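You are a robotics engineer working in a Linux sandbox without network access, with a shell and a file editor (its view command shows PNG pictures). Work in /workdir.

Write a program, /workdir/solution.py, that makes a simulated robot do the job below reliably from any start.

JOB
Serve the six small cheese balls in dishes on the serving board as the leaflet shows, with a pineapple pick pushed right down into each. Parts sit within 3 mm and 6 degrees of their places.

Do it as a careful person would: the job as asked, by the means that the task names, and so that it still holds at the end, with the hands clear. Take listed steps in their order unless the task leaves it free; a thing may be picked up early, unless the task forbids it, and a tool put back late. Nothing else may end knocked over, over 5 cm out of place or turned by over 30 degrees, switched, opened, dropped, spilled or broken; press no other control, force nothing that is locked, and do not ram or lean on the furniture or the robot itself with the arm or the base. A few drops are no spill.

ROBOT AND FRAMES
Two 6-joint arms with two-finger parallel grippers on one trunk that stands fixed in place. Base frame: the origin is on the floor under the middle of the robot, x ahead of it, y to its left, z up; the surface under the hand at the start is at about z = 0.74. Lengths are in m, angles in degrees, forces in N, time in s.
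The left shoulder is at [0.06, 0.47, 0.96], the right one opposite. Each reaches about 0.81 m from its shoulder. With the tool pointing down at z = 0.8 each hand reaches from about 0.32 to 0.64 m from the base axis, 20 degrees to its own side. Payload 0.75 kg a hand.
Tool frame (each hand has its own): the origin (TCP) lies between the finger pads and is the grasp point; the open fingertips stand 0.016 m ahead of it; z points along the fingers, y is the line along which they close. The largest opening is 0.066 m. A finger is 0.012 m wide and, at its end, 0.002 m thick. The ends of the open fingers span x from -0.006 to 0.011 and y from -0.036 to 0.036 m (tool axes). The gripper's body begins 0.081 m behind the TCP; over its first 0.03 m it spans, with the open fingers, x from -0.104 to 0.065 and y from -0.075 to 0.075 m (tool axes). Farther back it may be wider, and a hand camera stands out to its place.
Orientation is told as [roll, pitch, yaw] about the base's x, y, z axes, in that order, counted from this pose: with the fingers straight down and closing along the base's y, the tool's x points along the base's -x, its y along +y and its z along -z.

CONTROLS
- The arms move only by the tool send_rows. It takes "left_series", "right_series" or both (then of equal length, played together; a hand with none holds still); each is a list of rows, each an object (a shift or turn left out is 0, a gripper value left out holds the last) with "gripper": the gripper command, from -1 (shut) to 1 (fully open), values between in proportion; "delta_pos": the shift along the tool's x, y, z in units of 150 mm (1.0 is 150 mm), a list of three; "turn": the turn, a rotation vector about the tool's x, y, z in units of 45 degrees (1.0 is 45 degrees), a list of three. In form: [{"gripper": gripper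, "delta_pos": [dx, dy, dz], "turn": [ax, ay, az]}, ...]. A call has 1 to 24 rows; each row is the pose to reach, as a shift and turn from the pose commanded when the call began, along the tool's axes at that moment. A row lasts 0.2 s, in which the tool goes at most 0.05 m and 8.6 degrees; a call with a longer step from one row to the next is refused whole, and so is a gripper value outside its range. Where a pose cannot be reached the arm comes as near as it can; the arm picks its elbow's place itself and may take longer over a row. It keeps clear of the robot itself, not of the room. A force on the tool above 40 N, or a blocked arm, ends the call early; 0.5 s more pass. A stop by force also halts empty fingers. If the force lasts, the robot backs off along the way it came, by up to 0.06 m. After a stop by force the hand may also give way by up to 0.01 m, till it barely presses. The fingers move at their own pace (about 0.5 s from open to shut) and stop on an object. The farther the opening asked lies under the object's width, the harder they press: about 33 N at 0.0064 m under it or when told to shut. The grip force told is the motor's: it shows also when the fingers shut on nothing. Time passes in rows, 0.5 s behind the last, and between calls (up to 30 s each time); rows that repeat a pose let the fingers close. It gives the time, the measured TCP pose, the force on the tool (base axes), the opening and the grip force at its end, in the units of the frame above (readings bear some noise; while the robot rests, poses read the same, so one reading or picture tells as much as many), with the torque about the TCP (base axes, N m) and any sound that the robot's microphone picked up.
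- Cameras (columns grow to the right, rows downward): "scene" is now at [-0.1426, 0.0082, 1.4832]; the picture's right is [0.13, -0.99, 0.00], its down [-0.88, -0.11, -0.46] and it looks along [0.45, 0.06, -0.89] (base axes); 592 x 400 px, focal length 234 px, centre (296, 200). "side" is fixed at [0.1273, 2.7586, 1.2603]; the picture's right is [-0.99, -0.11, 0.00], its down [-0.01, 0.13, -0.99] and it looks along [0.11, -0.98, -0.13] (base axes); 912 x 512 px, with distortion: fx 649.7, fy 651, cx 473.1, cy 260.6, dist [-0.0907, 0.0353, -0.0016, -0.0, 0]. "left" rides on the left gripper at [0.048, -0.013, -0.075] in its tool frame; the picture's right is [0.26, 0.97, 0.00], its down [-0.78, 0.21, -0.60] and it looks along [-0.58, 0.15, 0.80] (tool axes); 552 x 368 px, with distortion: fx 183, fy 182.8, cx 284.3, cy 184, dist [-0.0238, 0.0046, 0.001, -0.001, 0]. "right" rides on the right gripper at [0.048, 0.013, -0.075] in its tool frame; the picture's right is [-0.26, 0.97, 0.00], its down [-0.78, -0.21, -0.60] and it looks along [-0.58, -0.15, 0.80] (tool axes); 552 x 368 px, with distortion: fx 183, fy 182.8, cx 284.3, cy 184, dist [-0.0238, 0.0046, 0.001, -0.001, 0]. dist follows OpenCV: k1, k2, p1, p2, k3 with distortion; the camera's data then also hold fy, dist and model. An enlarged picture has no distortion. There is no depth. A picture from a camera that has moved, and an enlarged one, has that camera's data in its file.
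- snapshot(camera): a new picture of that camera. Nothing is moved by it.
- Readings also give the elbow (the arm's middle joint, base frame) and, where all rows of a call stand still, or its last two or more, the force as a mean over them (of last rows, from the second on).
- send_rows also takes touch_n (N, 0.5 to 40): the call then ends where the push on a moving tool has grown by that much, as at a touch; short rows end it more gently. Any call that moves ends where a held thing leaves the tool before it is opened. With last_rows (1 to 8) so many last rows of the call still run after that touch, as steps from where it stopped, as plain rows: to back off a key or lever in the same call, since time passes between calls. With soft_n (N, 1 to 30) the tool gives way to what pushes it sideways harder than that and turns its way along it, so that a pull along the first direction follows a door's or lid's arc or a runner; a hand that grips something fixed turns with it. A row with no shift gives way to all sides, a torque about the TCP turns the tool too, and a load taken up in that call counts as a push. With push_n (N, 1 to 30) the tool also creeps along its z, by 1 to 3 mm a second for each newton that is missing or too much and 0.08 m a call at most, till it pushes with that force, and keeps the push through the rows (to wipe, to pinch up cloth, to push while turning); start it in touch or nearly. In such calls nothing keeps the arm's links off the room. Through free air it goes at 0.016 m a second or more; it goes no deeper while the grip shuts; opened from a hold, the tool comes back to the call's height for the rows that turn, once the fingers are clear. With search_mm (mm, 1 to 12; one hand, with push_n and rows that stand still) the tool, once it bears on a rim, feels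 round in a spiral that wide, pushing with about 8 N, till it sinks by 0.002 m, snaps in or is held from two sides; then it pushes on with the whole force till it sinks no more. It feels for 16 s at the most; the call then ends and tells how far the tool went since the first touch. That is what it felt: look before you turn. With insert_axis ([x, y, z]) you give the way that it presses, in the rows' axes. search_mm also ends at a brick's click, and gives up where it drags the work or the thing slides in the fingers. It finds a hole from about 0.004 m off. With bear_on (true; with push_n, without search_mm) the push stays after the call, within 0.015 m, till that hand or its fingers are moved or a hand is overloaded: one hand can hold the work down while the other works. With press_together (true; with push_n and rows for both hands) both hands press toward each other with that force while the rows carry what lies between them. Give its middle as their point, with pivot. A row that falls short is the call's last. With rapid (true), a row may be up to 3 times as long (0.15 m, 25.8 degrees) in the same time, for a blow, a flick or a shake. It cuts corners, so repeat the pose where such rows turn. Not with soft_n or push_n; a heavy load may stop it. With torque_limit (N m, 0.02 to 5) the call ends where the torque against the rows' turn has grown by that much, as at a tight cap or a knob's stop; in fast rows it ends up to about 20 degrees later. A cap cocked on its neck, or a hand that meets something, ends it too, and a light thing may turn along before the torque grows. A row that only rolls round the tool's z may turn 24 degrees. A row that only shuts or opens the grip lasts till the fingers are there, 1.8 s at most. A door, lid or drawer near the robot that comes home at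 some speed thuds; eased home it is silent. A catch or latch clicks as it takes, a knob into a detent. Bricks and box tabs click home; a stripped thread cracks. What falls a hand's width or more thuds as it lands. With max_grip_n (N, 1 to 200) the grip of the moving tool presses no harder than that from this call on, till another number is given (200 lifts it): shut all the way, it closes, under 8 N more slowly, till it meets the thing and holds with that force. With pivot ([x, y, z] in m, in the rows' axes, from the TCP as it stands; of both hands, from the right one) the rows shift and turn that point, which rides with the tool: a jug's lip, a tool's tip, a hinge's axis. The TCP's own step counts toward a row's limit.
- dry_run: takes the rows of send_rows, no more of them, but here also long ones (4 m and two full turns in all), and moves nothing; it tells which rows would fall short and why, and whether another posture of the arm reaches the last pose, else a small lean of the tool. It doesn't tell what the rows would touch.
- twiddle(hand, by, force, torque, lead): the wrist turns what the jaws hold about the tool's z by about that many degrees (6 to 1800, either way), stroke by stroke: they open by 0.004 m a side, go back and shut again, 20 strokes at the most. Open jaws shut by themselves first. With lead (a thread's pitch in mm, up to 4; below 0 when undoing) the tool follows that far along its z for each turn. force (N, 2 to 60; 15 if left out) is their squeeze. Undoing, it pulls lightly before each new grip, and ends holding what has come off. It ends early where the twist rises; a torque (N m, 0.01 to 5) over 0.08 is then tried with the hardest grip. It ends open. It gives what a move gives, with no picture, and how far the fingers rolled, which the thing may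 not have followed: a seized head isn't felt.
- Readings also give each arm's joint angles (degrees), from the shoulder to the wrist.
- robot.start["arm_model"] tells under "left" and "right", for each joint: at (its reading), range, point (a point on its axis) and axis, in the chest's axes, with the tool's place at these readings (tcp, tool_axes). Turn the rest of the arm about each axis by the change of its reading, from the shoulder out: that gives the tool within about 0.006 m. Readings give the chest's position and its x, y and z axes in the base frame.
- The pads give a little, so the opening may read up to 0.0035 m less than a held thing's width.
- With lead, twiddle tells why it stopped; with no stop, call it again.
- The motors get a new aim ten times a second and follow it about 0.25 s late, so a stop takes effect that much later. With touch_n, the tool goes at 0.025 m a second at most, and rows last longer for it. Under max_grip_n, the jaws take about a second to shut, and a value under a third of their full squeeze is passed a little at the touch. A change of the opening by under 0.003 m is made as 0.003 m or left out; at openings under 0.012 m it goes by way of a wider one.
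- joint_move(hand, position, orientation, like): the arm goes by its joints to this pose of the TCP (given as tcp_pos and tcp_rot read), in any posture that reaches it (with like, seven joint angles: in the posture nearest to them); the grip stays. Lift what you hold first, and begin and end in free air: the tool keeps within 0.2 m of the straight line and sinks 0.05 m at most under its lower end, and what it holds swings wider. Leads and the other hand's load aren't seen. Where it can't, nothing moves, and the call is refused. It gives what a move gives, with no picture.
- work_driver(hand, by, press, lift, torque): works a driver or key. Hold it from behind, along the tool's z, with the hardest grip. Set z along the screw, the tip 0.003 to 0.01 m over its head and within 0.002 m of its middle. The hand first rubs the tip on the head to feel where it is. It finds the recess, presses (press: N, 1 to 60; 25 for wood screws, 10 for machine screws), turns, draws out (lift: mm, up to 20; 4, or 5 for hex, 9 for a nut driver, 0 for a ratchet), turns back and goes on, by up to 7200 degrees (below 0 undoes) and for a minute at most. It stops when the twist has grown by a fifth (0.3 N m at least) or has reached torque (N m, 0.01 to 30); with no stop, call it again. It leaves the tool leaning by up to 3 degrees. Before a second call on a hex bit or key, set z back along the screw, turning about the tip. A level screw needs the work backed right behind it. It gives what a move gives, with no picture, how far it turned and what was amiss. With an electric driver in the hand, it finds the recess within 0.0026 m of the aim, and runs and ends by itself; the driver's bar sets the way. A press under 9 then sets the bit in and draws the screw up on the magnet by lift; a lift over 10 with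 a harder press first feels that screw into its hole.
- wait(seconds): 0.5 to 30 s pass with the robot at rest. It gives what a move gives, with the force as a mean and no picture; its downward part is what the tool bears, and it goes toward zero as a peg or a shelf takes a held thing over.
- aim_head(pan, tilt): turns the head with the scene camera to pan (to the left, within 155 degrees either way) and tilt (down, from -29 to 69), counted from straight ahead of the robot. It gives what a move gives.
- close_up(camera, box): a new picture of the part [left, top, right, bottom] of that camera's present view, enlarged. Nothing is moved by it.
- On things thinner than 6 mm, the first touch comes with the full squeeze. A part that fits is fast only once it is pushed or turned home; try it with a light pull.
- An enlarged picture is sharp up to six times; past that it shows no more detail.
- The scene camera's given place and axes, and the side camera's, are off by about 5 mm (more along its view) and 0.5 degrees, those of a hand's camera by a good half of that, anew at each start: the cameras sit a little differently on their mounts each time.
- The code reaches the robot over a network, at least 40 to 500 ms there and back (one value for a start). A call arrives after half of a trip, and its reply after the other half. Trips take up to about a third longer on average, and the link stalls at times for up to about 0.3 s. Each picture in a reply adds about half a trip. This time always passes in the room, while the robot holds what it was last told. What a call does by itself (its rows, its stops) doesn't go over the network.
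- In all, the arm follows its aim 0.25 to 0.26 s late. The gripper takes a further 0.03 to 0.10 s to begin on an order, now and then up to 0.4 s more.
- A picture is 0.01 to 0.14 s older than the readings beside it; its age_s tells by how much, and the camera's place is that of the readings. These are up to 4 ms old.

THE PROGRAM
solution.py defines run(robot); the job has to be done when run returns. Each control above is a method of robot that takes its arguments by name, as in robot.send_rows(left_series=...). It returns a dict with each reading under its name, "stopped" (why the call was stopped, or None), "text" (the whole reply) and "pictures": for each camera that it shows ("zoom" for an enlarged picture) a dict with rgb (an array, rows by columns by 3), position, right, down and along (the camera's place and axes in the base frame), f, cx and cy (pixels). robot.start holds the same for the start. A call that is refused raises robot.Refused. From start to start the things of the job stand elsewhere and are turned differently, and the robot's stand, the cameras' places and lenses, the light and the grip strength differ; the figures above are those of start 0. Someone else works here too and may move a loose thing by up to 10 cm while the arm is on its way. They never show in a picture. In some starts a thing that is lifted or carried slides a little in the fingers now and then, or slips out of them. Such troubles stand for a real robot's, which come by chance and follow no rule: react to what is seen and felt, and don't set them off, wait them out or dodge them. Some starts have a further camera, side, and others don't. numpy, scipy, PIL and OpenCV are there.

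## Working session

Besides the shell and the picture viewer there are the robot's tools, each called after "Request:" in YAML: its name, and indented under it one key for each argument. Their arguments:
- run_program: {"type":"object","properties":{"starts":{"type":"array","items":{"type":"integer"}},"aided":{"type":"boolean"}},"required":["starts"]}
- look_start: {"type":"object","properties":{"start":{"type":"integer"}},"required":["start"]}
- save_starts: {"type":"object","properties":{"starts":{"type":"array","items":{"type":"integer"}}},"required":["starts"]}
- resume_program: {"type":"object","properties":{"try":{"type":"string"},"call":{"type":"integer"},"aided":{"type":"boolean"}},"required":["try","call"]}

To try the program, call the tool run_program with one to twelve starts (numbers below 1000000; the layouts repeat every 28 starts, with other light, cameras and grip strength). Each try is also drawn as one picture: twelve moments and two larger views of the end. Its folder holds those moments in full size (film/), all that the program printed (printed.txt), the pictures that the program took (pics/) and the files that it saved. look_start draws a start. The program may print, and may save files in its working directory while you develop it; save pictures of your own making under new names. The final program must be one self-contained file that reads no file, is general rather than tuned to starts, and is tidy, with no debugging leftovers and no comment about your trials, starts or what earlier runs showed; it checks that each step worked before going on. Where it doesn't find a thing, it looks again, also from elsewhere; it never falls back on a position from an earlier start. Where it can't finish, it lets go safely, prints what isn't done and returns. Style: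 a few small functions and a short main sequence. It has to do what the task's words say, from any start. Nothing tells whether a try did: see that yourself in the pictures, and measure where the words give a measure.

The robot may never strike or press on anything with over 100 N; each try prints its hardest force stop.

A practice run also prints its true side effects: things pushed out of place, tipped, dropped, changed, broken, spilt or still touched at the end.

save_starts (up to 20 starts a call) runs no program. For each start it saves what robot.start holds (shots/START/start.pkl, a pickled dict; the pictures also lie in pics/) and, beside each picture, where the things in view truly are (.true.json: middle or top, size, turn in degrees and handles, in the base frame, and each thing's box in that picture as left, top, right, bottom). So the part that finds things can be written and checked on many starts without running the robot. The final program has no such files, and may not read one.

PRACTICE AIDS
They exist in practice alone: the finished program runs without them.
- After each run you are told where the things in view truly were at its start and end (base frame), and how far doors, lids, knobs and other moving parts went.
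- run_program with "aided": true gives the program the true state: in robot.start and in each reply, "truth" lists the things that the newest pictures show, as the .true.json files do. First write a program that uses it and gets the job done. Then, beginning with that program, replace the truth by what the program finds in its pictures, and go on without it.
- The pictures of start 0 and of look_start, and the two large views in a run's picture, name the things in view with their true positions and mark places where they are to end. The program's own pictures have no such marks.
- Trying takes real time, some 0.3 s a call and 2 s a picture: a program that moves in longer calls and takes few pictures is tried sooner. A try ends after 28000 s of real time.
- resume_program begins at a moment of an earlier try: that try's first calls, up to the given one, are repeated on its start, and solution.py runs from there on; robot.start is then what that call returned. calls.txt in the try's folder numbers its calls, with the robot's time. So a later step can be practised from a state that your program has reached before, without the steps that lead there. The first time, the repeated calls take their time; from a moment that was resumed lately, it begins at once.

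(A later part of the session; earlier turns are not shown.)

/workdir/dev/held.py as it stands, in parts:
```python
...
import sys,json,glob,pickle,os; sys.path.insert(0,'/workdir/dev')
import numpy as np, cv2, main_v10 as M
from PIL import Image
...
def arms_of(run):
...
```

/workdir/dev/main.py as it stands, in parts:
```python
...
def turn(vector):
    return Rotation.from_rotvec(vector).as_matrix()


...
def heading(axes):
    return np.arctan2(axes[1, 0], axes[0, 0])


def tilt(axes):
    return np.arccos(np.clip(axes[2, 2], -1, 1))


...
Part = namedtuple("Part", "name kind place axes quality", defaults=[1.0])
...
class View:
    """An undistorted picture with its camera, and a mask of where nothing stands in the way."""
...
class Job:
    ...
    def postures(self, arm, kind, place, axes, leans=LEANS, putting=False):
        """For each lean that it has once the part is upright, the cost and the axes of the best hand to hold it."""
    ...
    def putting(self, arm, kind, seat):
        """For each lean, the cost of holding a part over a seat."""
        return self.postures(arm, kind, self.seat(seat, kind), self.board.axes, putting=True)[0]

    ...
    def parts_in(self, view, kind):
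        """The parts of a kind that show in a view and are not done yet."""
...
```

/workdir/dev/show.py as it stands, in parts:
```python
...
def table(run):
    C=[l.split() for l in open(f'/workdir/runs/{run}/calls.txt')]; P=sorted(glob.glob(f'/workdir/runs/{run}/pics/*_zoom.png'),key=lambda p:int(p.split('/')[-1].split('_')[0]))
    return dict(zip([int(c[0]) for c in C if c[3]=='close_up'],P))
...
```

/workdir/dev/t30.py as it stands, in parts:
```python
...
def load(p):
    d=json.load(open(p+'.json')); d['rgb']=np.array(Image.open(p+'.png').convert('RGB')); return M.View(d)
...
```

Request:
run_program:
  starts: [420,422,424,425,427,429,431,434,436,438,441,443]

```text
start 420: the program ran to its end; ended at 1585 s after 804 calls; force stops 0; side effects: none; picture: runs/034_start420/film.png
truly, at the start (base frame, m): serving board middle [0.341, 0.031, 0.749], turned -96.0 degrees; tasting dish middle [0.263, 0.339, 0.749], turned -157.0 degrees; pecan cheese ball middle [0.304, -0.242, 0.762], turned -88.0 degrees; tasting dish middle [0.313, 0.243, 0.749], turned -76.0 degrees; chive cheese ball middle [0.376, -0.239, 0.762], turned -88.0 degrees; tasting dish middle [0.444, 0.366, 0.749], turned 106.0 degrees; paprika cheese ball middle [0.306, -0.31, 0.762], turned -88.0 degrees; tasting dish middle [0.408, 0.241, 0.749], turned -96.0 degrees; paprika cheese ball middle [0.309, -0.378, 0.762], turned -88.0 degrees; tasting dish middle [0.659, 0.32, 0.749], turned 166.0 degrees; pecan cheese ball middle [0.381, -0.375, 0.762], turned -88.0 degrees; tasting dish middle [0.547, 0.132, 0.749], turned -150.0 degrees; chive cheese ball middle [0.378, -0.307, 0.762], turned -88.0 degrees; pineapple pick middle [0.496, -0.225, 0.775],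 turned -100.0 degrees; pineapple pick middle [0.488, -0.27, 0.775], turned -100.0 degrees; pineapple pick middle [0.48, -0.314, 0.775], turned -100.0 degrees
truly, at the end (base frame, m): serving board middle [0.339, 0.031, 0.749], turned -96.0 degrees; tasting dish middle [0.372, -0.021, 0.76], turned -120.0 degrees; pecan cheese ball middle [0.38, 0.056, 0.775], turned -113.0 degrees; tasting dish middle [0.38, 0.057, 0.76], turned -31.0 degrees; chive cheese ball middle [0.304, 0.064, 0.775], turned -18.0 degrees; tasting dish middle [0.297, -0.012, 0.76], turned 74.0 degrees; paprika cheese ball middle [0.387, 0.134, 0.775], turned -100.0 degrees; tasting dish middle [0.304, 0.064, 0.76], turned -120.0 degrees; paprika cheese ball middle [0.296, -0.011, 0.775], turned -89.0 degrees; tasting dish middle [0.388, 0.133, 0.76], turned 119.0 degrees; pecan cheese ball middle [0.313, 0.142, 0.775], turned -83.0 degrees; tasting dish middle [0.312, 0.142, 0.76], turned 156.0 degrees; chive cheese ball middle [0.372, -0.02, 0.775], turned -105.0 degrees; pineapple pick middle [0.38, 0.056, 0.805], turned -5.0 degrees; pineapple pick middle [0.372, -0.02, 0.805], turned -5.0 degrees; pineapple pick middle [0.313, 0.142, 0.805], turned -6.0 degrees
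Trouble: stopped in row 17 (left hand): the held thing left the tool; the commanded pose is now the measured one
Trouble: stopped in row 8 (right hand): the held thing left the tool; the commanded pose is now the measured one
All six are served.

start 422: the program ran to its end; ended at 2196 s after 1235 calls; force stops 0; side effects: none; picture: runs/034_start422/film.png
truly, at the start (base frame, m): serving board middle [0.45, 0.07, 0.749], turned 0.0 degrees; tasting dish middle [0.286, 0.372, 0.749], turned -61.0 degrees; pecan cheese ball middle [0.327, -0.2, 0.762], turned -91.0 degrees; tasting dish middle [0.288, 0.215, 0.749], turned 163.0 degrees; chive cheese ball middle [0.399, -0.202, 0.762], turned -91.0 degrees; tasting dish middle [0.406, 0.443, 0.749], turned 170.0 degrees; paprika cheese ball middle [0.326, -0.268, 0.762], turned -91.0 degrees; tasting dish middle [0.404, 0.294, 0.749], turned -5.0 degrees; paprika cheese ball middle [0.324, -0.336, 0.762], turned -91.0 degrees; tasting dish middle [0.507, 0.427, 0.749], turned -107.0 degrees; pecan cheese ball middle [0.396, -0.338, 0.762], turned -91.0 degrees; tasting dish middle [0.591, 0.21, 0.749], turned -29.0 degrees; chive cheese ball middle [0.398, -0.27, 0.762], turned -91.0 degrees; pineapple pick middle [0.558, -0.113, 0.775], turned -101.0 degrees; pineapple pick middle [0.549, -0.158, 0.775], turned -101.0 degrees; pineapple pick middle [0.54, -0.202, 0.775], turned -101.0 degrees
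truly, at the end (base frame, m): serving board middle [0.45, 0.071, 0.749], turned 0.0 degrees; tasting dish middle [0.42, 0.034, 0.76], turned -34.0 degrees; pecan cheese ball middle [0.421, 0.109, 0.775], turned -32.0 degrees; tasting dish middle [0.497, 0.107, 0.76], turned -99.0 degrees; chive cheese ball middle [0.498, 0.108, 0.775], turned -31.0 degrees; tasting dish middle [0.341, 0.032, 0.76], turned 159.0 degrees; paprika cheese ball middle [0.497, 0.031, 0.775], turned -129.0 degrees; tasting dish middle [0.497, 0.032, 0.76], turned 25.0 degrees; paprika cheese ball middle [0.342, 0.11, 0.775], turned -125.0 degrees; tasting dish middle [0.42, 0.109, 0.76], turned -128.0 degrees; pecan cheese ball middle [0.341, 0.033, 0.775], turned -80.0 degrees; tasting dish middle [0.342, 0.108, 0.76], turned -79.0 degrees; chive cheese ball middle [0.418, 0.033, 0.775], turned -22.0 degrees; pineapple pick middle [0.342, 0.11, 0.805], turned -90.0 degrees; pineapple pick middle [0.341, 0.033, 0.805], turned 1.0 degrees; pineapple pick middle [0.418, 0.033, 0.805], turned -91.0 degrees
Trouble: stopped in row 7 (left hand): the held thing left the tool; the commanded pose is now the measured one
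Trouble: stopped in row 2 (right hand): the held thing left the tool; the commanded pose is now the measured one
Trouble: the pick misses the hole
Trouble: the pick misses the hole
Trouble: the pick misses the hole
All six are served.

start 424: the program ran to its end; ended at 1373 s after 741 calls; force stops 0; side effects: none; picture: runs/034_start424/film.png
truly, at the start (base frame, m): serving board middle [0.413, 0.025, 0.749], turned -88.0 degrees; tasting dish middle [0.379, 0.481, 0.749], turned 71.0 degrees; pecan cheese ball middle [0.32, -0.211, 0.762], turned -84.0 degrees; tasting dish middle [0.324, 0.233, 0.749], turned 13.0 degrees; chive cheese ball middle [0.391, -0.204, 0.762], turned -84.0 degrees; tasting dish middle [0.307, 0.33, 0.749], turned -89.0 degrees; paprika cheese ball middle [0.326, -0.279, 0.762], turned -84.0 degrees; tasting dish middle [0.448, 0.227, 0.749], turned -95.0 degrees; paprika cheese ball middle [0.333, -0.346, 0.762], turned -84.0 degrees; tasting dish middle [0.673, 0.368, 0.749], turned 138.0 degrees; pecan cheese ball middle [0.404, -0.339, 0.762], turned -84.0 degrees; tasting dish middle [0.524, 0.325, 0.749], turned 2.0 degrees; chive cheese ball middle [0.398, -0.272, 0.762], turned -84.0 degrees; pineapple pick middle [0.557, -0.142, 0.775], turned -90.0 degrees; pineapple pick middle [0.557, -0.187, 0.775], turned -90.0 degrees; pineapple pick middle [0.557, -0.232, 0.775], turned -90.0 degrees
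truly, at the end (base frame, m): serving board middle [0.412, 0.025, 0.749], turned -88.0 degrees; tasting dish middle [0.448, 0.056, 0.76], turned 73.0 degrees; pecan cheese ball middle [0.448, 0.057, 0.775], turned -33.0 degrees; tasting dish middle [0.446, 0.135, 0.76], turned 65.0 degrees; chive cheese ball middle [0.452, -0.023, 0.775], turned -104.0 degrees; tasting dish middle [0.374, -0.026, 0.76], turned -52.0 degrees; paprika cheese ball middle [0.446, 0.134, 0.775], turned 2.0 degrees; tasting dish middle [0.372, 0.053, 0.76], turned -84.0 degrees; paprika cheese ball middle [0.375, -0.025, 0.775], turned -2.0 degrees; tasting dish middle [0.371, 0.131, 0.76], turned 129.0 degrees; pecan cheese ball middle [0.37, 0.131, 0.775], turned -3.0 degrees; tasting dish middle [0.452, -0.023, 0.76], turned -6.0 degrees; chive cheese ball middle [0.372, 0.053, 0.775], turned -16.0 degrees; pineapple pick middle [0.372, 0.053, 0.805], turned 2.0 degrees; pineapple pick middle [0.375, -0.025, 0.805], turned 2.0 degrees; pineapple pick middle [0.452, -0.023, 0.805], turned 1.0 degrees
All six are served.

start 425: the program ran to its end; ended at 1716 s after 798 calls; force stops 0; side effects: none; picture: runs/034_start425/film.png
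truly, at the start (base frame, m): serving board middle [0.424, 0.062, 0.749], turned -170.0 degrees; tasting dish middle [0.273, 0.394, 0.749], turned -89.0 degrees; pecan cheese ball middle [0.299, -0.176, 0.762], turned -65.0 degrees; tasting dish middle [0.326, 0.296, 0.749], turned -91.0 degrees; chive cheese ball middle [0.364, -0.146, 0.762], turned -65.0 degrees; tasting dish middle [0.495, 0.484, 0.749], turned 50.0 degrees; paprika cheese ball middle [0.327, -0.237, 0.762], turned -65.0 degrees; tasting dish middle [0.4, 0.248, 0.749], turned -95.0 degrees; paprika cheese ball middle [0.356, -0.299, 0.762], turned -65.0 degrees; tasting dish middle [0.542, 0.368, 0.749], turned -97.0 degrees; pecan cheese ball middle [0.421, -0.269, 0.762], turned -65.0 degrees; tasting dish middle [0.541, 0.283, 0.749], turned -84.0 degrees; chive cheese ball middle [0.393, -0.207, 0.762], turned -65.0 degrees; pineapple pick middle [0.525, -0.134, 0.775], turned -83.0 degrees; pineapple pick middle [0.53, -0.179, 0.775], turned -83.0 degrees; pineapple pick middle [0.535, -0.223, 0.775], turned -83.0 degrees
truly, at the end (base frame, m): serving board middle [0.424, 0.062, 0.749], turned -170.0 degrees; tasting dish middle [0.524, 0.116, 0.76], turned -8.0 degrees; pecan cheese ball middle [0.524, 0.118, 0.775], turned 5.0 degrees; tasting dish middle [0.459, 0.031, 0.76], turned -46.0 degrees; chive cheese ball middle [0.448, 0.106, 0.775], turned -17.0 degrees; tasting dish middle [0.383, 0.017, 0.76], turned -40.0 degrees; paprika cheese ball middle [0.537, 0.043, 0.775], turned -106.0 degrees; tasting dish middle [0.446, 0.106, 0.76], turned -146.0 degrees; paprika cheese ball middle [0.371, 0.092, 0.775], turned 11.0 degrees; tasting dish middle [0.371, 0.09, 0.76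], turned -177.0 degrees; pecan cheese ball middle [0.459, 0.03, 0.775], turned -6.0 degrees; tasting dish middle [0.536, 0.043, 0.76], turned -74.0 degrees; chive cheese ball middle [0.384, 0.015, 0.775], turned -11.0 degrees; pineapple pick middle [0.371, 0.092, 0.805], turned 10.0 degrees; pineapple pick middle [0.384, 0.015, 0.805], turned 9.0 degrees; pineapple pick middle [0.459, 0.03, 0.805], turned -80.0 degrees
Trouble: the fingers missed the dish
All six are served.

start 427: the program ran to its end; ended at 1769 s after 867 calls; force stops 0; side effects: none; picture: runs/034_start427/film.png
truly, at the start (base frame, m): serving board middle [0.38, -0.03, 0.749], turned -90.0 degrees; tasting dish middle [0.271, 0.287, 0.749], turned 164.0 degrees; pecan cheese ball middle [0.282, -0.273, 0.762], turned -113.0 degrees; tasting dish middle [0.225, 0.182, 0.749], turned -64.0 degrees; chive cheese ball middle [0.348, -0.302, 0.762], turned -113.0 degrees; tasting dish middle [0.447, 0.257, 0.749], turned 54.0 degrees; paprika cheese ball middle [0.255, -0.336, 0.762], turned -113.0 degrees; tasting dish middle [0.316, 0.182, 0.749], turned -139.0 degrees; paprika cheese ball middle [0.228, -0.398, 0.762], turned -113.0 degrees; tasting dish middle [0.446, 0.362, 0.749], turned 150.0 degrees; pecan cheese ball middle [0.294, -0.427, 0.762], turned -113.0 degrees; tasting dish middle [0.527, 0.136, 0.749], turned -133.0 degrees; chive cheese ball middle [0.321, -0.364, 0.762], turned -113.0 degrees; pineapple pick middle [0.5, -0.234, 0.775], turned -104.0 degrees; pineapple pick middle [0.49, -0.278, 0.775], turned -104.0 degrees; pineapple pick middle [0.479, -0.321, 0.775], turned -104.0 degrees
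truly, at the end (base frame, m): serving board middle [0.379, -0.029, 0.749], turned -90.0 degrees; tasting dish middle [0.416, 0.078, 0.76], turned -153.0 degrees; pecan cheese ball middle [0.416, -0.001, 0.775], turned -50.0 degrees; tasting dish middle [0.342, 0.0, 0.76], turned 25.0 degrees; chive cheese ball middle [0.417, -0.078, 0.775], turned -146.0 degrees; tasting dish middle [0.416, -0.078, 0.76], turned 64.0 degrees; paprika cheese ball middle [0.416, 0.077, 0.775], turned -144.0 degrees; tasting dish middle [0.34, -0.079, 0.76], turned 159.0 degrees; paprika cheese ball middle [0.341, -0.079, 0.775], turned -59.0 degrees; tasting dish middle [0.416, 0.0, 0.76], turned 161.0 degrees; pecan cheese ball middle [0.341, 0.078, 0.775], turned -155.0 degrees; tasting dish middle [0.342, 0.077, 0.76], turned 177.0 degrees; chive cheese ball middle [0.342, -0.001, 0.775], turned -15.0 degrees; pineapple pick middle [0.416, -0.001, 0.805], turned 1.0 degrees; pineapple pick middle [0.416, 0.077, 0.805], turned 0.0 degrees; pineapple pick middle [0.417, -0.078, 0.805], turned 0.0 degrees
Trouble: the fingers missed the pecan ball
All six are served.

start 429: the program ran to its end; ended at 1826 s after 833 calls; force stops 0; side effects: none; picture: runs/034_start429/film.png
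truly, at the start (base frame, m): serving board middle [0.376, 0.029, 0.749], turned -101.0 degrees; tasting dish middle [0.266, 0.461, 0.749], turned 127.0 degrees; pecan cheese ball middle [0.272, -0.249, 0.762], turned -65.0 degrees; tasting dish middle [0.307, 0.308, 0.749], turned 60.0 degrees; chive cheese ball middle [0.338, -0.219, 0.762], turned -65.0 degrees; tasting dish middle [0.369, 0.4, 0.749], turned 28.0 degrees; paprika cheese ball middle [0.301, -0.311, 0.762], turned -65.0 degrees; tasting dish middle [0.415, 0.257, 0.749], turned -9.0 degrees; paprika cheese ball middle [0.329, -0.373, 0.762], turned -65.0 degrees; tasting dish middle [0.499, 0.384, 0.749], turned -38.0 degrees; pecan cheese ball middle [0.395, -0.342, 0.762], turned -65.0 degrees; tasting dish middle [0.722, 0.293, 0.749], turned 145.0 degrees; chive cheese ball middle [0.366, -0.281, 0.762], turned -65.0 degrees; pineapple pick middle [0.604, -0.161, 0.775], turned -93.0 degrees; pineapple pick middle [0.602, -0.206, 0.775], turned -93.0 degrees; pineapple pick middle [0.6, -0.251, 0.775], turned -93.0 degrees
truly, at the end (base frame, m): serving board middle [0.376, 0.029, 0.749], turned -101.0 degrees; tasting dish middle [0.419, 0.052, 0.76], turned 169.0 degrees; pecan cheese ball middle [0.419, 0.052, 0.775], turned -97.0 degrees; tasting dish middle [0.404, -0.025, 0.76], turned 99.0 degrees; chive cheese ball middle [0.403, -0.026, 0.775], turned -17.0 degrees; tasting dish middle [0.434, 0.129, 0.76], turned 67.0 degrees; paprika cheese ball middle [0.329, -0.01, 0.775], turned -97.0 degrees; tasting dish middle [0.345, 0.066, 0.76], turned -90.0 degrees; paprika cheese ball middle [0.434, 0.128, 0.775], turned 44.0 degrees; tasting dish middle [0.359, 0.142, 0.76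], turned -79.0 degrees; pecan cheese ball middle [0.359, 0.143, 0.775], turned 12.0 degrees; tasting dish middle [0.328, -0.012, 0.76], turned 83.0 degrees; chive cheese ball middle [0.345, 0.066, 0.775], turned 3.0 degrees; pineapple pick middle [0.345, 0.066, 0.805], turned -11.0 degrees; pineapple pick middle [0.329, -0.01, 0.805], turned -11.0 degrees; pineapple pick middle [0.359, 0.143, 0.805], turned -11.0 degrees
All six are served.

start 431: the program ran to its end; ended at 1841 s after 1003 calls; force stops 0; side effects: none; picture: runs/034_start431/film.png
truly, at the start (base frame, m): serving board middle [0.378, 0.016, 0.749], turned -93.0 degrees; tasting dish middle [0.354, 0.454, 0.749], turned 173.0 degrees; pecan cheese ball middle [0.287, -0.245, 0.762], turned -87.0 degrees; tasting dish middle [0.311, 0.267, 0.749], turned -173.0 degrees; chive cheese ball middle [0.359, -0.242, 0.762], turned -87.0 degrees; tasting dish middle [0.481, 0.364, 0.749], turned -158.0 degrees; paprika cheese ball middle [0.291, -0.313, 0.762], turned -87.0 degrees; tasting dish middle [0.465, 0.247, 0.749], turned -4.0 degrees; paprika cheese ball middle [0.294, -0.381, 0.762], turned -87.0 degrees; tasting dish middle [0.446, 0.478, 0.749], turned 92.0 degrees; pecan cheese ball middle [0.366, -0.377, 0.762], turned -87.0 degrees; tasting dish middle [0.603, 0.295, 0.749], turned 46.0 degrees; chive cheese ball middle [0.363, -0.309, 0.762], turned -87.0 degrees; pineapple pick middle [0.466, -0.204, 0.775], turned -77.0 degrees; pineapple pick middle [0.476, -0.248, 0.775], turned -77.0 degrees; pineapple pick middle [0.486, -0.292, 0.775], turned -77.0 degrees
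truly, at the end (base frame, m): serving board middle [0.378, 0.016, 0.749], turned -93.0 degrees; tasting dish middle [0.337, -0.031, 0.76], turned 62.0 degrees; pecan cheese ball middle [0.418, 0.045, 0.775], turned -131.0 degrees; tasting dish middle [0.42, 0.121, 0.76], turned -125.0 degrees; chive cheese ball middle [0.341, 0.048, 0.775], turned 1.0 degrees; tasting dish middle [0.342, 0.047, 0.76], turned 150.0 degrees; paprika cheese ball middle [0.421, 0.121, 0.775], turned -95.0 degrees; tasting dish middle [0.412, -0.035, 0.76], turned -39.0 degrees; paprika cheese ball middle [0.338, -0.031, 0.775], turned -117.0 degrees; tasting dish middle [0.417, 0.043, 0.76], turned -6.0 degrees; pecan cheese ball middle [0.345, 0.125, 0.775], turned 12.0 degrees; tasting dish middle [0.346, 0.125, 0.76], turned 37.0 degrees; chive cheese ball middle [0.412, -0.035, 0.775], turned -22.0 degrees; pineapple pick middle [0.345, 0.125, 0.805], turned -3.0 degrees; pineapple pick middle [0.421, 0.121, 0.805], turned 88.0 degrees; pineapple pick middle [0.418, 0.045, 0.805], turned -3.0 degrees
Trouble: stopped in row 7 (left hand): the held thing left the tool; the commanded pose is now the measured one
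All six are served.

start 434: the program ran to its end; ended at 1932 s after 1030 calls; force stops 0; side effects: none; picture: runs/034_start434/film.png
truly, at the start (base frame, m): serving board middle [0.369, 0.002, 0.749], turned -9.0 degrees; tasting dish middle [0.276, 0.328, 0.749], turned -76.0 degrees; pecan cheese ball middle [0.279, -0.167, 0.762], turned -99.0 degrees; tasting dish middle [0.286, 0.247, 0.749], turned 89.0 degrees; chive cheese ball middle [0.35, -0.178, 0.762], turned -99.0 degrees; tasting dish middle [0.383, 0.365, 0.749], turned -112.0 degrees; paprika cheese ball middle [0.268, -0.234, 0.762], turned -99.0 degrees; tasting dish middle [0.399, 0.174, 0.749], turned -49.0 degrees; paprika cheese ball middle [0.258, -0.301, 0.762], turned -99.0 degrees; tasting dish middle [0.514, 0.342, 0.749], turned 156.0 degrees; pecan cheese ball middle [0.329, -0.312, 0.762], turned -99.0 degrees; tasting dish middle [0.513, 0.227, 0.749], turned 178.0 degrees; chive cheese ball middle [0.339, -0.245, 0.762], turned -99.0 degrees; pineapple pick middle [0.459, -0.152, 0.775], turned -83.0 degrees; pineapple pick middle [0.465, -0.196, 0.775], turned -83.0 degrees; pineapple pick middle [0.471, -0.241, 0.775], turned -83.0 degrees
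truly, at the end (base frame, m): serving board middle [0.371, 0.007, 0.749], turned -10.0 degrees; tasting dish middle [0.335, -0.025, 0.76], turned -44.0 degrees; pecan cheese ball middle [0.259, -0.012, 0.775], turned -148.0 degrees; tasting dish middle [0.41, -0.04, 0.76], turned 131.0 degrees; chive cheese ball middle [0.425, 0.035, 0.775], turned -138.0 degrees; tasting dish middle [0.423, 0.035, 0.76], turned -91.0 degrees; paprika cheese ball middle [0.411, -0.04, 0.775], turned -49.0 degrees; tasting dish middle [0.347, 0.048, 0.76], turned -99.0 degrees; paprika cheese ball middle [0.272, 0.062, 0.775], turned -10.0 degrees; tasting dish middle [0.272, 0.063, 0.76], turned 106.0 degrees; pecan cheese ball middle [0.348, 0.047, 0.775], turned -116.0 degrees; tasting dish middle [0.259, -0.011, 0.76], turned 131.0 degrees; chive cheese ball middle [0.335, -0.027, 0.775], turned -145.0 degrees; pineapple pick middle [0.411, -0.04, 0.805], turned -10.0 degrees; pineapple pick middle [0.259, -0.012, 0.805], turned 80.0 degrees; pineapple pick middle [0.272, 0.062, 0.805], turned -10.0 degrees
Trouble: stopped in row 10 (left hand): the held thing left the tool; the commanded pose is now the measured one
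Trouble: stopped in row 7 (right hand): the held thing left the tool; the commanded pose is now the measured one
Trouble: stopped in row 8 (right hand): the held thing left the tool; the commanded pose is now the measured one
All six are served.

start 436: the program ran to its end; ended at 1593 s after 877 calls; force stops 0; side effects: none; picture: runs/034_start436/film.png
truly, at the start (base frame, m): serving board middle [0.408, 0.038, 0.749], turned 22.0 degrees; tasting dish middle [0.259, 0.454, 0.749], turned -147.0 degrees; pecan cheese ball middle [0.259, -0.266, 0.762], turned -72.0 degrees; tasting dish middle [0.297, 0.269, 0.749], turned -123.0 degrees; chive cheese ball middle [0.327, -0.243, 0.762], turned -72.0 degrees; tasting dish middle [0.392, 0.384, 0.749], turned 43.0 degrees; paprika cheese ball middle [0.28, -0.33, 0.762], turned -72.0 degrees; tasting dish middle [0.453, 0.216, 0.749], turned -90.0 degrees; paprika cheese ball middle [0.301, -0.395, 0.762], turned -72.0 degrees; tasting dish middle [0.391, 0.515, 0.749], turned -40.0 degrees; pecan cheese ball middle [0.369, -0.373, 0.762], turned -72.0 degrees; tasting dish middle [0.56, 0.242, 0.749], turned -92.0 degrees; chive cheese ball middle [0.348, -0.308, 0.762], turned -72.0 degrees; pineapple pick middle [0.536, -0.157, 0.775], turned -104.0 degrees; pineapple pick middle [0.525, -0.201, 0.775], turned -104.0 degrees; pineapple pick middle [0.515, -0.245, 0.775], turned -104.0 degrees
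truly, at the end (base frame, m): serving board middle [0.408, 0.038, 0.749], turned 22.0 degrees; tasting dish middle [0.466, 0.022, 0.76], turned -104.0 degrees; pecan cheese ball middle [0.366, 0.062, 0.775], turned -121.0 degrees; tasting dish middle [0.439, 0.091, 0.76], turned -91.0 degrees; chive cheese ball middle [0.438, 0.091, 0.775], turned -112.0 degrees; tasting dish middle [0.366, 0.063, 0.76], turned 46.0 degrees; paprika cheese ball middle [0.466, 0.021, 0.775], turned -112.0 degrees; tasting dish middle [0.322, -0.037, 0.76], turned -138.0 degrees; paprika cheese ball middle [0.292, 0.033, 0.775], turned -71.0 degrees; tasting dish middle [0.394, -0.008, 0.76], turned -165.0 degrees; pecan cheese ball middle [0.32, -0.038, 0.775], turned -79.0 degrees; tasting dish middle [0.294, 0.033, 0.76], turned -150.0 degrees; chive cheese ball middle [0.393, -0.008, 0.775], turned 0.0 degrees; pineapple pick middle [0.393, -0.008, 0.805], turned -68.0 degrees; pineapple pick middle [0.466, 0.021, 0.805], turned -68.0 degrees; pineapple pick middle [0.366, 0.062, 0.805], turned -68.0 degrees
Trouble: the dish is not where it was seen
All six are served.

start 438: the program ran to its end; ended at 1348 s after 730 calls; force stops 0; side effects: none; picture: runs/034_start438/film.png
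truly, at the start (base frame, m): serving board middle [0.419, 0.061, 0.749], turned 32.0 degrees; tasting dish middle [0.249, 0.355, 0.749], turned 7.0 degrees; pecan cheese ball middle [0.27, -0.192, 0.762], turned -71.0 degrees; tasting dish middle [0.346, 0.277, 0.749], turned -78.0 degrees; chive cheese ball middle [0.338, -0.168, 0.762], turned -71.0 degrees; tasting dish middle [0.374, 0.421, 0.749], turned 165.0 degrees; paprika cheese ball middle [0.292, -0.256, 0.762], turned -71.0 degrees; tasting dish middle [0.436, 0.301, 0.749], turned -24.0 degrees; paprika cheese ball middle [0.314, -0.321, 0.762], turned -71.0 degrees; tasting dish middle [0.589, 0.389, 0.749], turned 45.0 degrees; pecan cheese ball middle [0.382, -0.297, 0.762], turned -71.0 degrees; tasting dish middle [0.62, 0.275, 0.749], turned -25.0 degrees; chive cheese ball middle [0.36, -0.233, 0.762], turned -71.0 degrees; pineapple pick middle [0.559, -0.134, 0.775], turned -111.0 degrees; pineapple pick middle [0.543, -0.176, 0.775], turned -111.0 degrees; pineapple pick middle [0.527, -0.218, 0.775], turned -111.0 degrees
truly, at the end (base frame, m): serving board middle [0.419, 0.061, 0.749], turned 32.0 degrees; tasting dish middle [0.35, -0.029, 0.76], turned -50.0 degrees; pecan cheese ball middle [0.349, -0.029, 0.775], turned -110.0 degrees; tasting dish middle [0.373, 0.076, 0.76], turned -44.0 degrees; chive cheese ball middle [0.44, 0.119, 0.775], turned -12.0 degrees; tasting dish middle [0.479, 0.055, 0.76], turned 139.0 degrees; paprika cheese ball middle [0.481, 0.055, 0.775], turned -112.0 degrees; tasting dish middle [0.414, 0.013, 0.76], turned -11.0 degrees; paprika cheese ball middle [0.309, 0.034, 0.775], turned -95.0 degrees; tasting dish middle [0.439, 0.119, 0.76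], turned 16.0 degrees; pecan cheese ball middle [0.373, 0.075, 0.775], turned 12.0 degrees; tasting dish middle [0.309, 0.034, 0.76], turned -72.0 degrees; chive cheese ball middle [0.414, 0.013, 0.775], turned -9.0 degrees; pineapple pick middle [0.309, 0.034, 0.805], turned -58.0 degrees; pineapple pick middle [0.349, -0.029, 0.805], turned -148.0 degrees; pineapple pick middle [0.373, 0.075, 0.805], turned -148.0 degrees
Trouble: the fingers missed the dish
All six are served.

start 441: the program ran to its end; ended at 1759 s after 757 calls; force stops 0; side effects: none; picture: runs/034_start441/film.png
truly, at the start (base frame, m): serving board middle [0.441, 0.008, 0.749], turned -15.0 degrees; tasting dish middle [0.276, 0.348, 0.749], turned -96.0 degrees; pecan cheese ball middle [0.327, -0.195, 0.762], turned -85.0 degrees; tasting dish middle [0.292, 0.209, 0.749], turned -149.0 degrees; chive cheese ball middle [0.399, -0.189, 0.762], turned -85.0 degrees; tasting dish middle [0.381, 0.432, 0.749], turned 24.0 degrees; paprika cheese ball middle [0.333, -0.263, 0.762], turned -85.0 degrees; tasting dish middle [0.435, 0.23, 0.749], turned -110.0 degrees; paprika cheese ball middle [0.338, -0.331, 0.762], turned -85.0 degrees; tasting dish middle [0.623, 0.354, 0.749], turned 56.0 degrees; pecan cheese ball middle [0.41, -0.325, 0.762], turned -85.0 degrees; tasting dish middle [0.564, 0.215, 0.749], turned -80.0 degrees; chive cheese ball middle [0.405, -0.257, 0.762], turned -85.0 degrees; pineapple pick middle [0.561, -0.154, 0.775], turned -96.0 degrees; pineapple pick middle [0.557, -0.199, 0.775], turned -96.0 degrees; pineapple pick middle [0.552, -0.244, 0.775], turned -96.0 degrees
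truly, at the end (base frame, m): serving board middle [0.441, 0.008, 0.749], turned -15.0 degrees; tasting dish middle [0.497, 0.031, 0.76], turned -52.0 degrees; pecan cheese ball middle [0.327, -0.002, 0.775], turned -20.0 degrees; tasting dish middle [0.328, -0.001, 0.76], turned -114.0 degrees; chive cheese ball middle [0.498, 0.031, 0.775], turned -32.0 degrees; tasting dish middle [0.402, -0.021, 0.76], turned 28.0 degrees; paprika cheese ball middle [0.346, 0.071, 0.775], turned -110.0 degrees; tasting dish middle [0.423, 0.052, 0.76], turned -87.0 degrees; paprika cheese ball middle [0.477, -0.041, 0.775], turned -120.0 degrees; tasting dish middle [0.478, -0.041, 0.76], turned 30.0 degrees; pecan cheese ball middle [0.421, 0.051, 0.775], turned 0.0 degrees; tasting dish middle [0.347, 0.071, 0.76], turned -127.0 degrees; chive cheese ball middle [0.402, -0.022, 0.775], turned -109.0 degrees; pineapple pick middle [0.559, -0.154, 0.775], turned -95.0 degrees; pineapple pick middle [0.346, 0.071, 0.805], turned -15.0 degrees; pineapple pick middle [0.498, 0.031, 0.805], turned -15.0 degrees
Trouble: the fingers missed the chive ball
Trouble: no hand can bring the pick to its seat
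Trouble: no hand can bring the pick to its seat
Trouble: the pick is not where it was seen
Trouble: a part does not show on its seat
Trouble: no hand can bring the pick to its seat
Trouble: the pick is not where it was seen
Trouble: no pick is found
Trouble: no hand can bring the pick to its seat
Trouble: no hand can bring the pick to its seat
Not done: the pick on seats [4], and the steps after it.

start 443: the program ran to its end; ended at 1340 s after 753 calls; force stops 0; side effects: none; picture: runs/034_start443/film.png
truly, at the start (base frame, m): serving board middle [0.396, 0.028, 0.749], turned 175.0 degrees; tasting dish middle [0.318, 0.458, 0.749], turned 131.0 degrees; pecan cheese ball middle [0.26, -0.234, 0.762], turned -67.0 degrees; tasting dish middle [0.294, 0.185, 0.749], turned -26.0 degrees; chive cheese ball middle [0.326, -0.205, 0.762], turned -67.0 degrees; tasting dish middle [0.368, 0.313, 0.749], turned -104.0 degrees; paprika cheese ball middle [0.287, -0.296, 0.762], turned -67.0 degrees; tasting dish middle [0.449, 0.195, 0.749], turned 36.0 degrees; paprika cheese ball middle [0.314, -0.358, 0.762], turned -67.0 degrees; tasting dish middle [0.608, 0.398, 0.749], turned -65.0 degrees; pecan cheese ball middle [0.38, -0.33, 0.762], turned -67.0 degrees; tasting dish middle [0.556, 0.216, 0.749], turned -165.0 degrees; chive cheese ball middle [0.353, -0.267, 0.762], turned -67.0 degrees; pineapple pick middle [0.523, -0.216, 0.775], turned -99.0 degrees; pineapple pick middle [0.516, -0.26, 0.775], turned -99.0 degrees; pineapple pick middle [0.508, -0.305, 0.775], turned -99.0 degrees
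truly, at the end (base frame, m): serving board middle [0.396, 0.028, 0.749], turned 175.0 degrees; tasting dish middle [0.422, -0.011, 0.76], turned 16.0 degrees; pecan cheese ball middle [0.424, -0.011, 0.775], turned -102.0 degrees; tasting dish middle [0.429, 0.064, 0.76], turned 30.0 degrees; chive cheese ball middle [0.43, 0.064, 0.775], turned -10.0 degrees; tasting dish middle [0.506, 0.056, 0.76], turned -170.0 degrees; paprika cheese ball middle [0.501, -0.019, 0.775], turned -121.0 degrees; tasting dish middle [0.344, -0.005, 0.76], turned 41.0 degrees; paprika cheese ball middle [0.353, 0.071, 0.775], turned -80.0 degrees; tasting dish middle [0.351, 0.07, 0.76], turned -100.0 degrees; pecan cheese ball middle [0.506, 0.056, 0.775], turned -91.0 degrees; tasting dish middle [0.499, -0.019, 0.76], turned 170.0 degrees; chive cheese ball middle [0.345, -0.006, 0.775], turned 0.0 degrees; pineapple pick middle [0.424, -0.011, 0.805], turned -5.0 degrees; pineapple pick middle [0.501, -0.019, 0.805], turned -5.0 degrees; pineapple pick middle [0.43, 0.064, 0.805], turned -5.0 degrees
All six are served.
```

```bash
cd /workdir; cat dev/show.py; cat dev/troubles.py; cat runs/034_start441/printed.txt; tail -150 runs/034_start441/calls.txt | cut -c1-150 | awk 'NR%1==0' | head -150 | awk '{print $1,$2,$3,$4,$5,$6,$7}' | column -c 200
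```

```text
"""show.py RUN cols scale call... : montage of the pictures of those calls (a-b: all pictures in the range)"""
import sys,glob,cv2,numpy as np
def table(run):
    C=[l.split() for l in open(f'/workdir/runs/{run}/calls.txt')]; P=sorted(glob.glob(f'/workdir/runs/{run}/pics/*_zoom.png'),key=lambda p:int(p.split('/')[-1].split('_')[0]))
    return dict(zip([int(c[0]) for c in C if c[3]=='close_up'],P))
if __name__=='__main__':
    T=table(sys.argv[1]); cols=int(sys.argv[2]); sc=float(sys.argv[3]); ns=[]
    for a in sys.argv[4:]:
        lo,hi=map(int,(a.split('-')*2)[:2]); ns+=[n for n in T if lo<=n<=hi]
    w,h=int(552*sc),int(372*sc); ims=[]
    for n in ns:
        im=cv2.resize(cv2.imread(T[n]),(w,h),interpolation=cv2.INTER_AREA); cv2.putText(im,str(n),(3,16),0,0.55,(0,255,255),1,cv2.LINE_AA); ims.append(im)
    ims+=[np.zeros_like(ims[0])]*(-len(ims)%cols)
    cv2.imwrite('/workdir/pics/m.png',np.vstack([np.hstack(ims[i:i+cols]) for i in range(0,len(ims),cols)]))
"""calls at which a survey begins (two or more head pictures in a row), with the last hand pictures before"""
import sys,json; sys.path.insert(0,'/workdir/dev')
from show import table
for run in sys.argv[1:]:
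    T=sorted(table(run).items()); head=[json.load(open(p[:-4]+'.json'))['position'][2]>1.2 for _,p in T]
    print(run,[(T[i-2][0],T[i-1][0],T[i][0]) for i in range(3,len(T)) if head[i] and not head[i-1]])
Trouble: the fingers missed the chive ball
Trouble: no hand can bring the pick to its seat
Trouble: no hand can bring the pick to its seat
Trouble: the pick is not where it was seen
Trouble: a part does not show on its seat
Trouble: no hand can bring the pick to its seat
Trouble: the pick is not where it was seen
Trouble: no pick is found
Trouble: no hand can bring the pick to its seat
Trouble: no hand can bring the pick to its seat
Not done: the pick on seats [4], and the steps after it.bash: column: command not found
```

View /workdir/runs/034_start441/film.png

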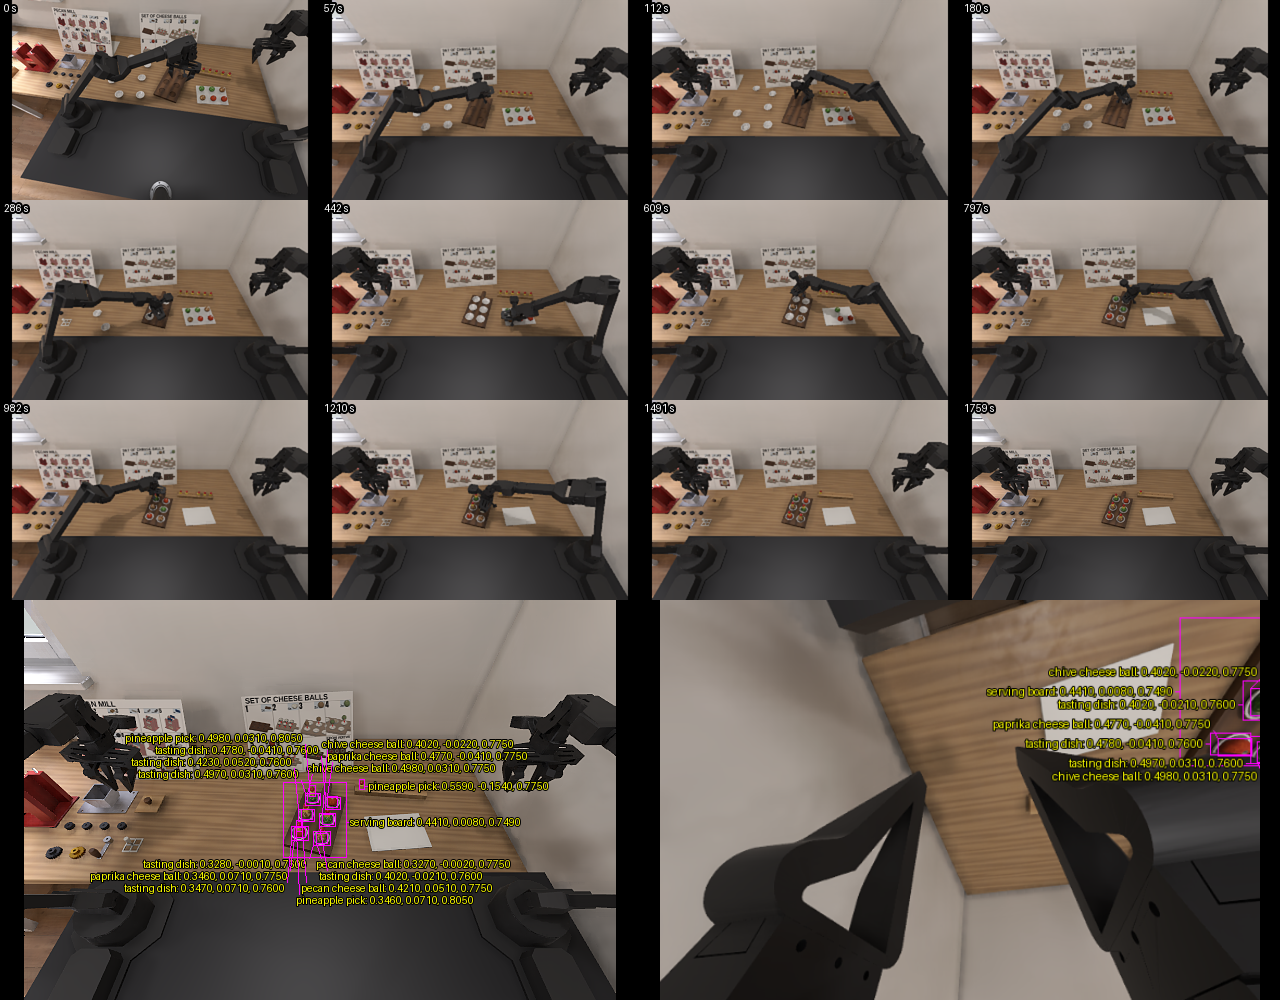

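```bash
cd /workdir/dev; python3 troubles.py 034_start441; sed 's/main_v10/main/' held.py > held2.py; cat > t73.py <<'EOF'
from held2 import *
np.set_printoptions(precision=3,suppress=True,linewidth=220)
job,r=arms_of('034_start441')
print('leaflet',job.leaflet.place,M.heading(job.leaflet.axes)/M.DEGREE,job.leaflet.quality,'board',job.board.place,M.heading(job.board.axes)/M.DEGREE)
for a in job.arms: print(a.side,a.errors[:9]/M.DEGREE,a.errors[9:])
job.robot=None
for a in job.arms: a.robot=None; a.on_snap=None
pickle.dump(job,open('j441.pkl','wb'))
EOF
timeout 500 python3 t73.py
```

```text
034_start441 [(38, 41, 47), (178, 179, 184), (242, 248, 258), (373, 374, 379), (612, 613, 619), (632, 633, 641), (649, 650, 657), (662, 666, 671), (697, 705, 712), (738, 744, 750)]
leaflet [0.661 0.069 0.74 ] 5.708034643784124 0.78261966 board [0.409 0.013 0.758] -15.130506629546433
left [-0.517  0.271 -0.033  3.366  1.585  4.723 -0.132  0.328  0.096] [-0.003 -0.006 -0.   ]
right [ 0.001  0.135  0.301 -1.381  2.041 -0.557  0.175  0.146 -0.025] [0.001 0.001 0.003]
```

```bash
cd /workdir/dev; python3 show.py 034_start441 5 0.46 612-757; cat > t74.py <<'EOF'
from held2 import *
np.set_printoptions(precision=3,suppress=True,linewidth=220)
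D=M.DEGREE
job=pickle.load(open('j441.pkl','rb')); job.layers=[3,3,3,3,2,3]
T=table('034_start441')
for n in T:
    if n>600:
        v=M.View(pic(T[n]))
        if v.eye[2]>1.2 and v.f<700:
            for p in job.parts_in(v,M.PICK): print(n,p.place,'tilt %.0f head %.0f q %.2f'%(M.tilt(p.axes)/D,M.heading(p.axes)/D,p.quality))
part=M.Part('pick',M.PICK,np.array([0.559,-0.154,0.768]),M.turn(-95*D*M.Z)); job.parts=[part]
print(M.LEANS/D)
for a in job.arms:
    print(a.side,'take',job.postures(a,M.PICK,part.place,part.axes)[0].round(0))
    print(a.side,'put',job.putting(a,M.PICK,4).round(0))
EOF
timeout 500 python3 t74.py
```

```text
[-50. -45. -40. -35. -30. -25. -20. -15. -10.  -5.   0.   5.  10.  15.  20.  25.  30.  35.  40.  45.  50.]
left take [611. 594. 481. 471. 464. 358. 353. 348. 344. 341. 339. 338. 337. 337. 338. 340. 441. 446. 453. 559. 567.]
left put [ 41.  35.  31. 129. 123. 121. 126. 341. 338. 335. 333. 332. 331. 331. 104.   4.   2. 102.   3.   6.   8.]
right take [147. 137.  30.  25.  21.  18.  15.  12.  10.   8. 112.   3.   1.   1.   0.   0.   1.   2.   3.   4.   6.]
right put [ 40.  35.  30.  26.  22.  19.  15.  12.  10.  10. 118.   3.   1.   0.   0.   0.   1.   1.   2.   4.   6.]
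```

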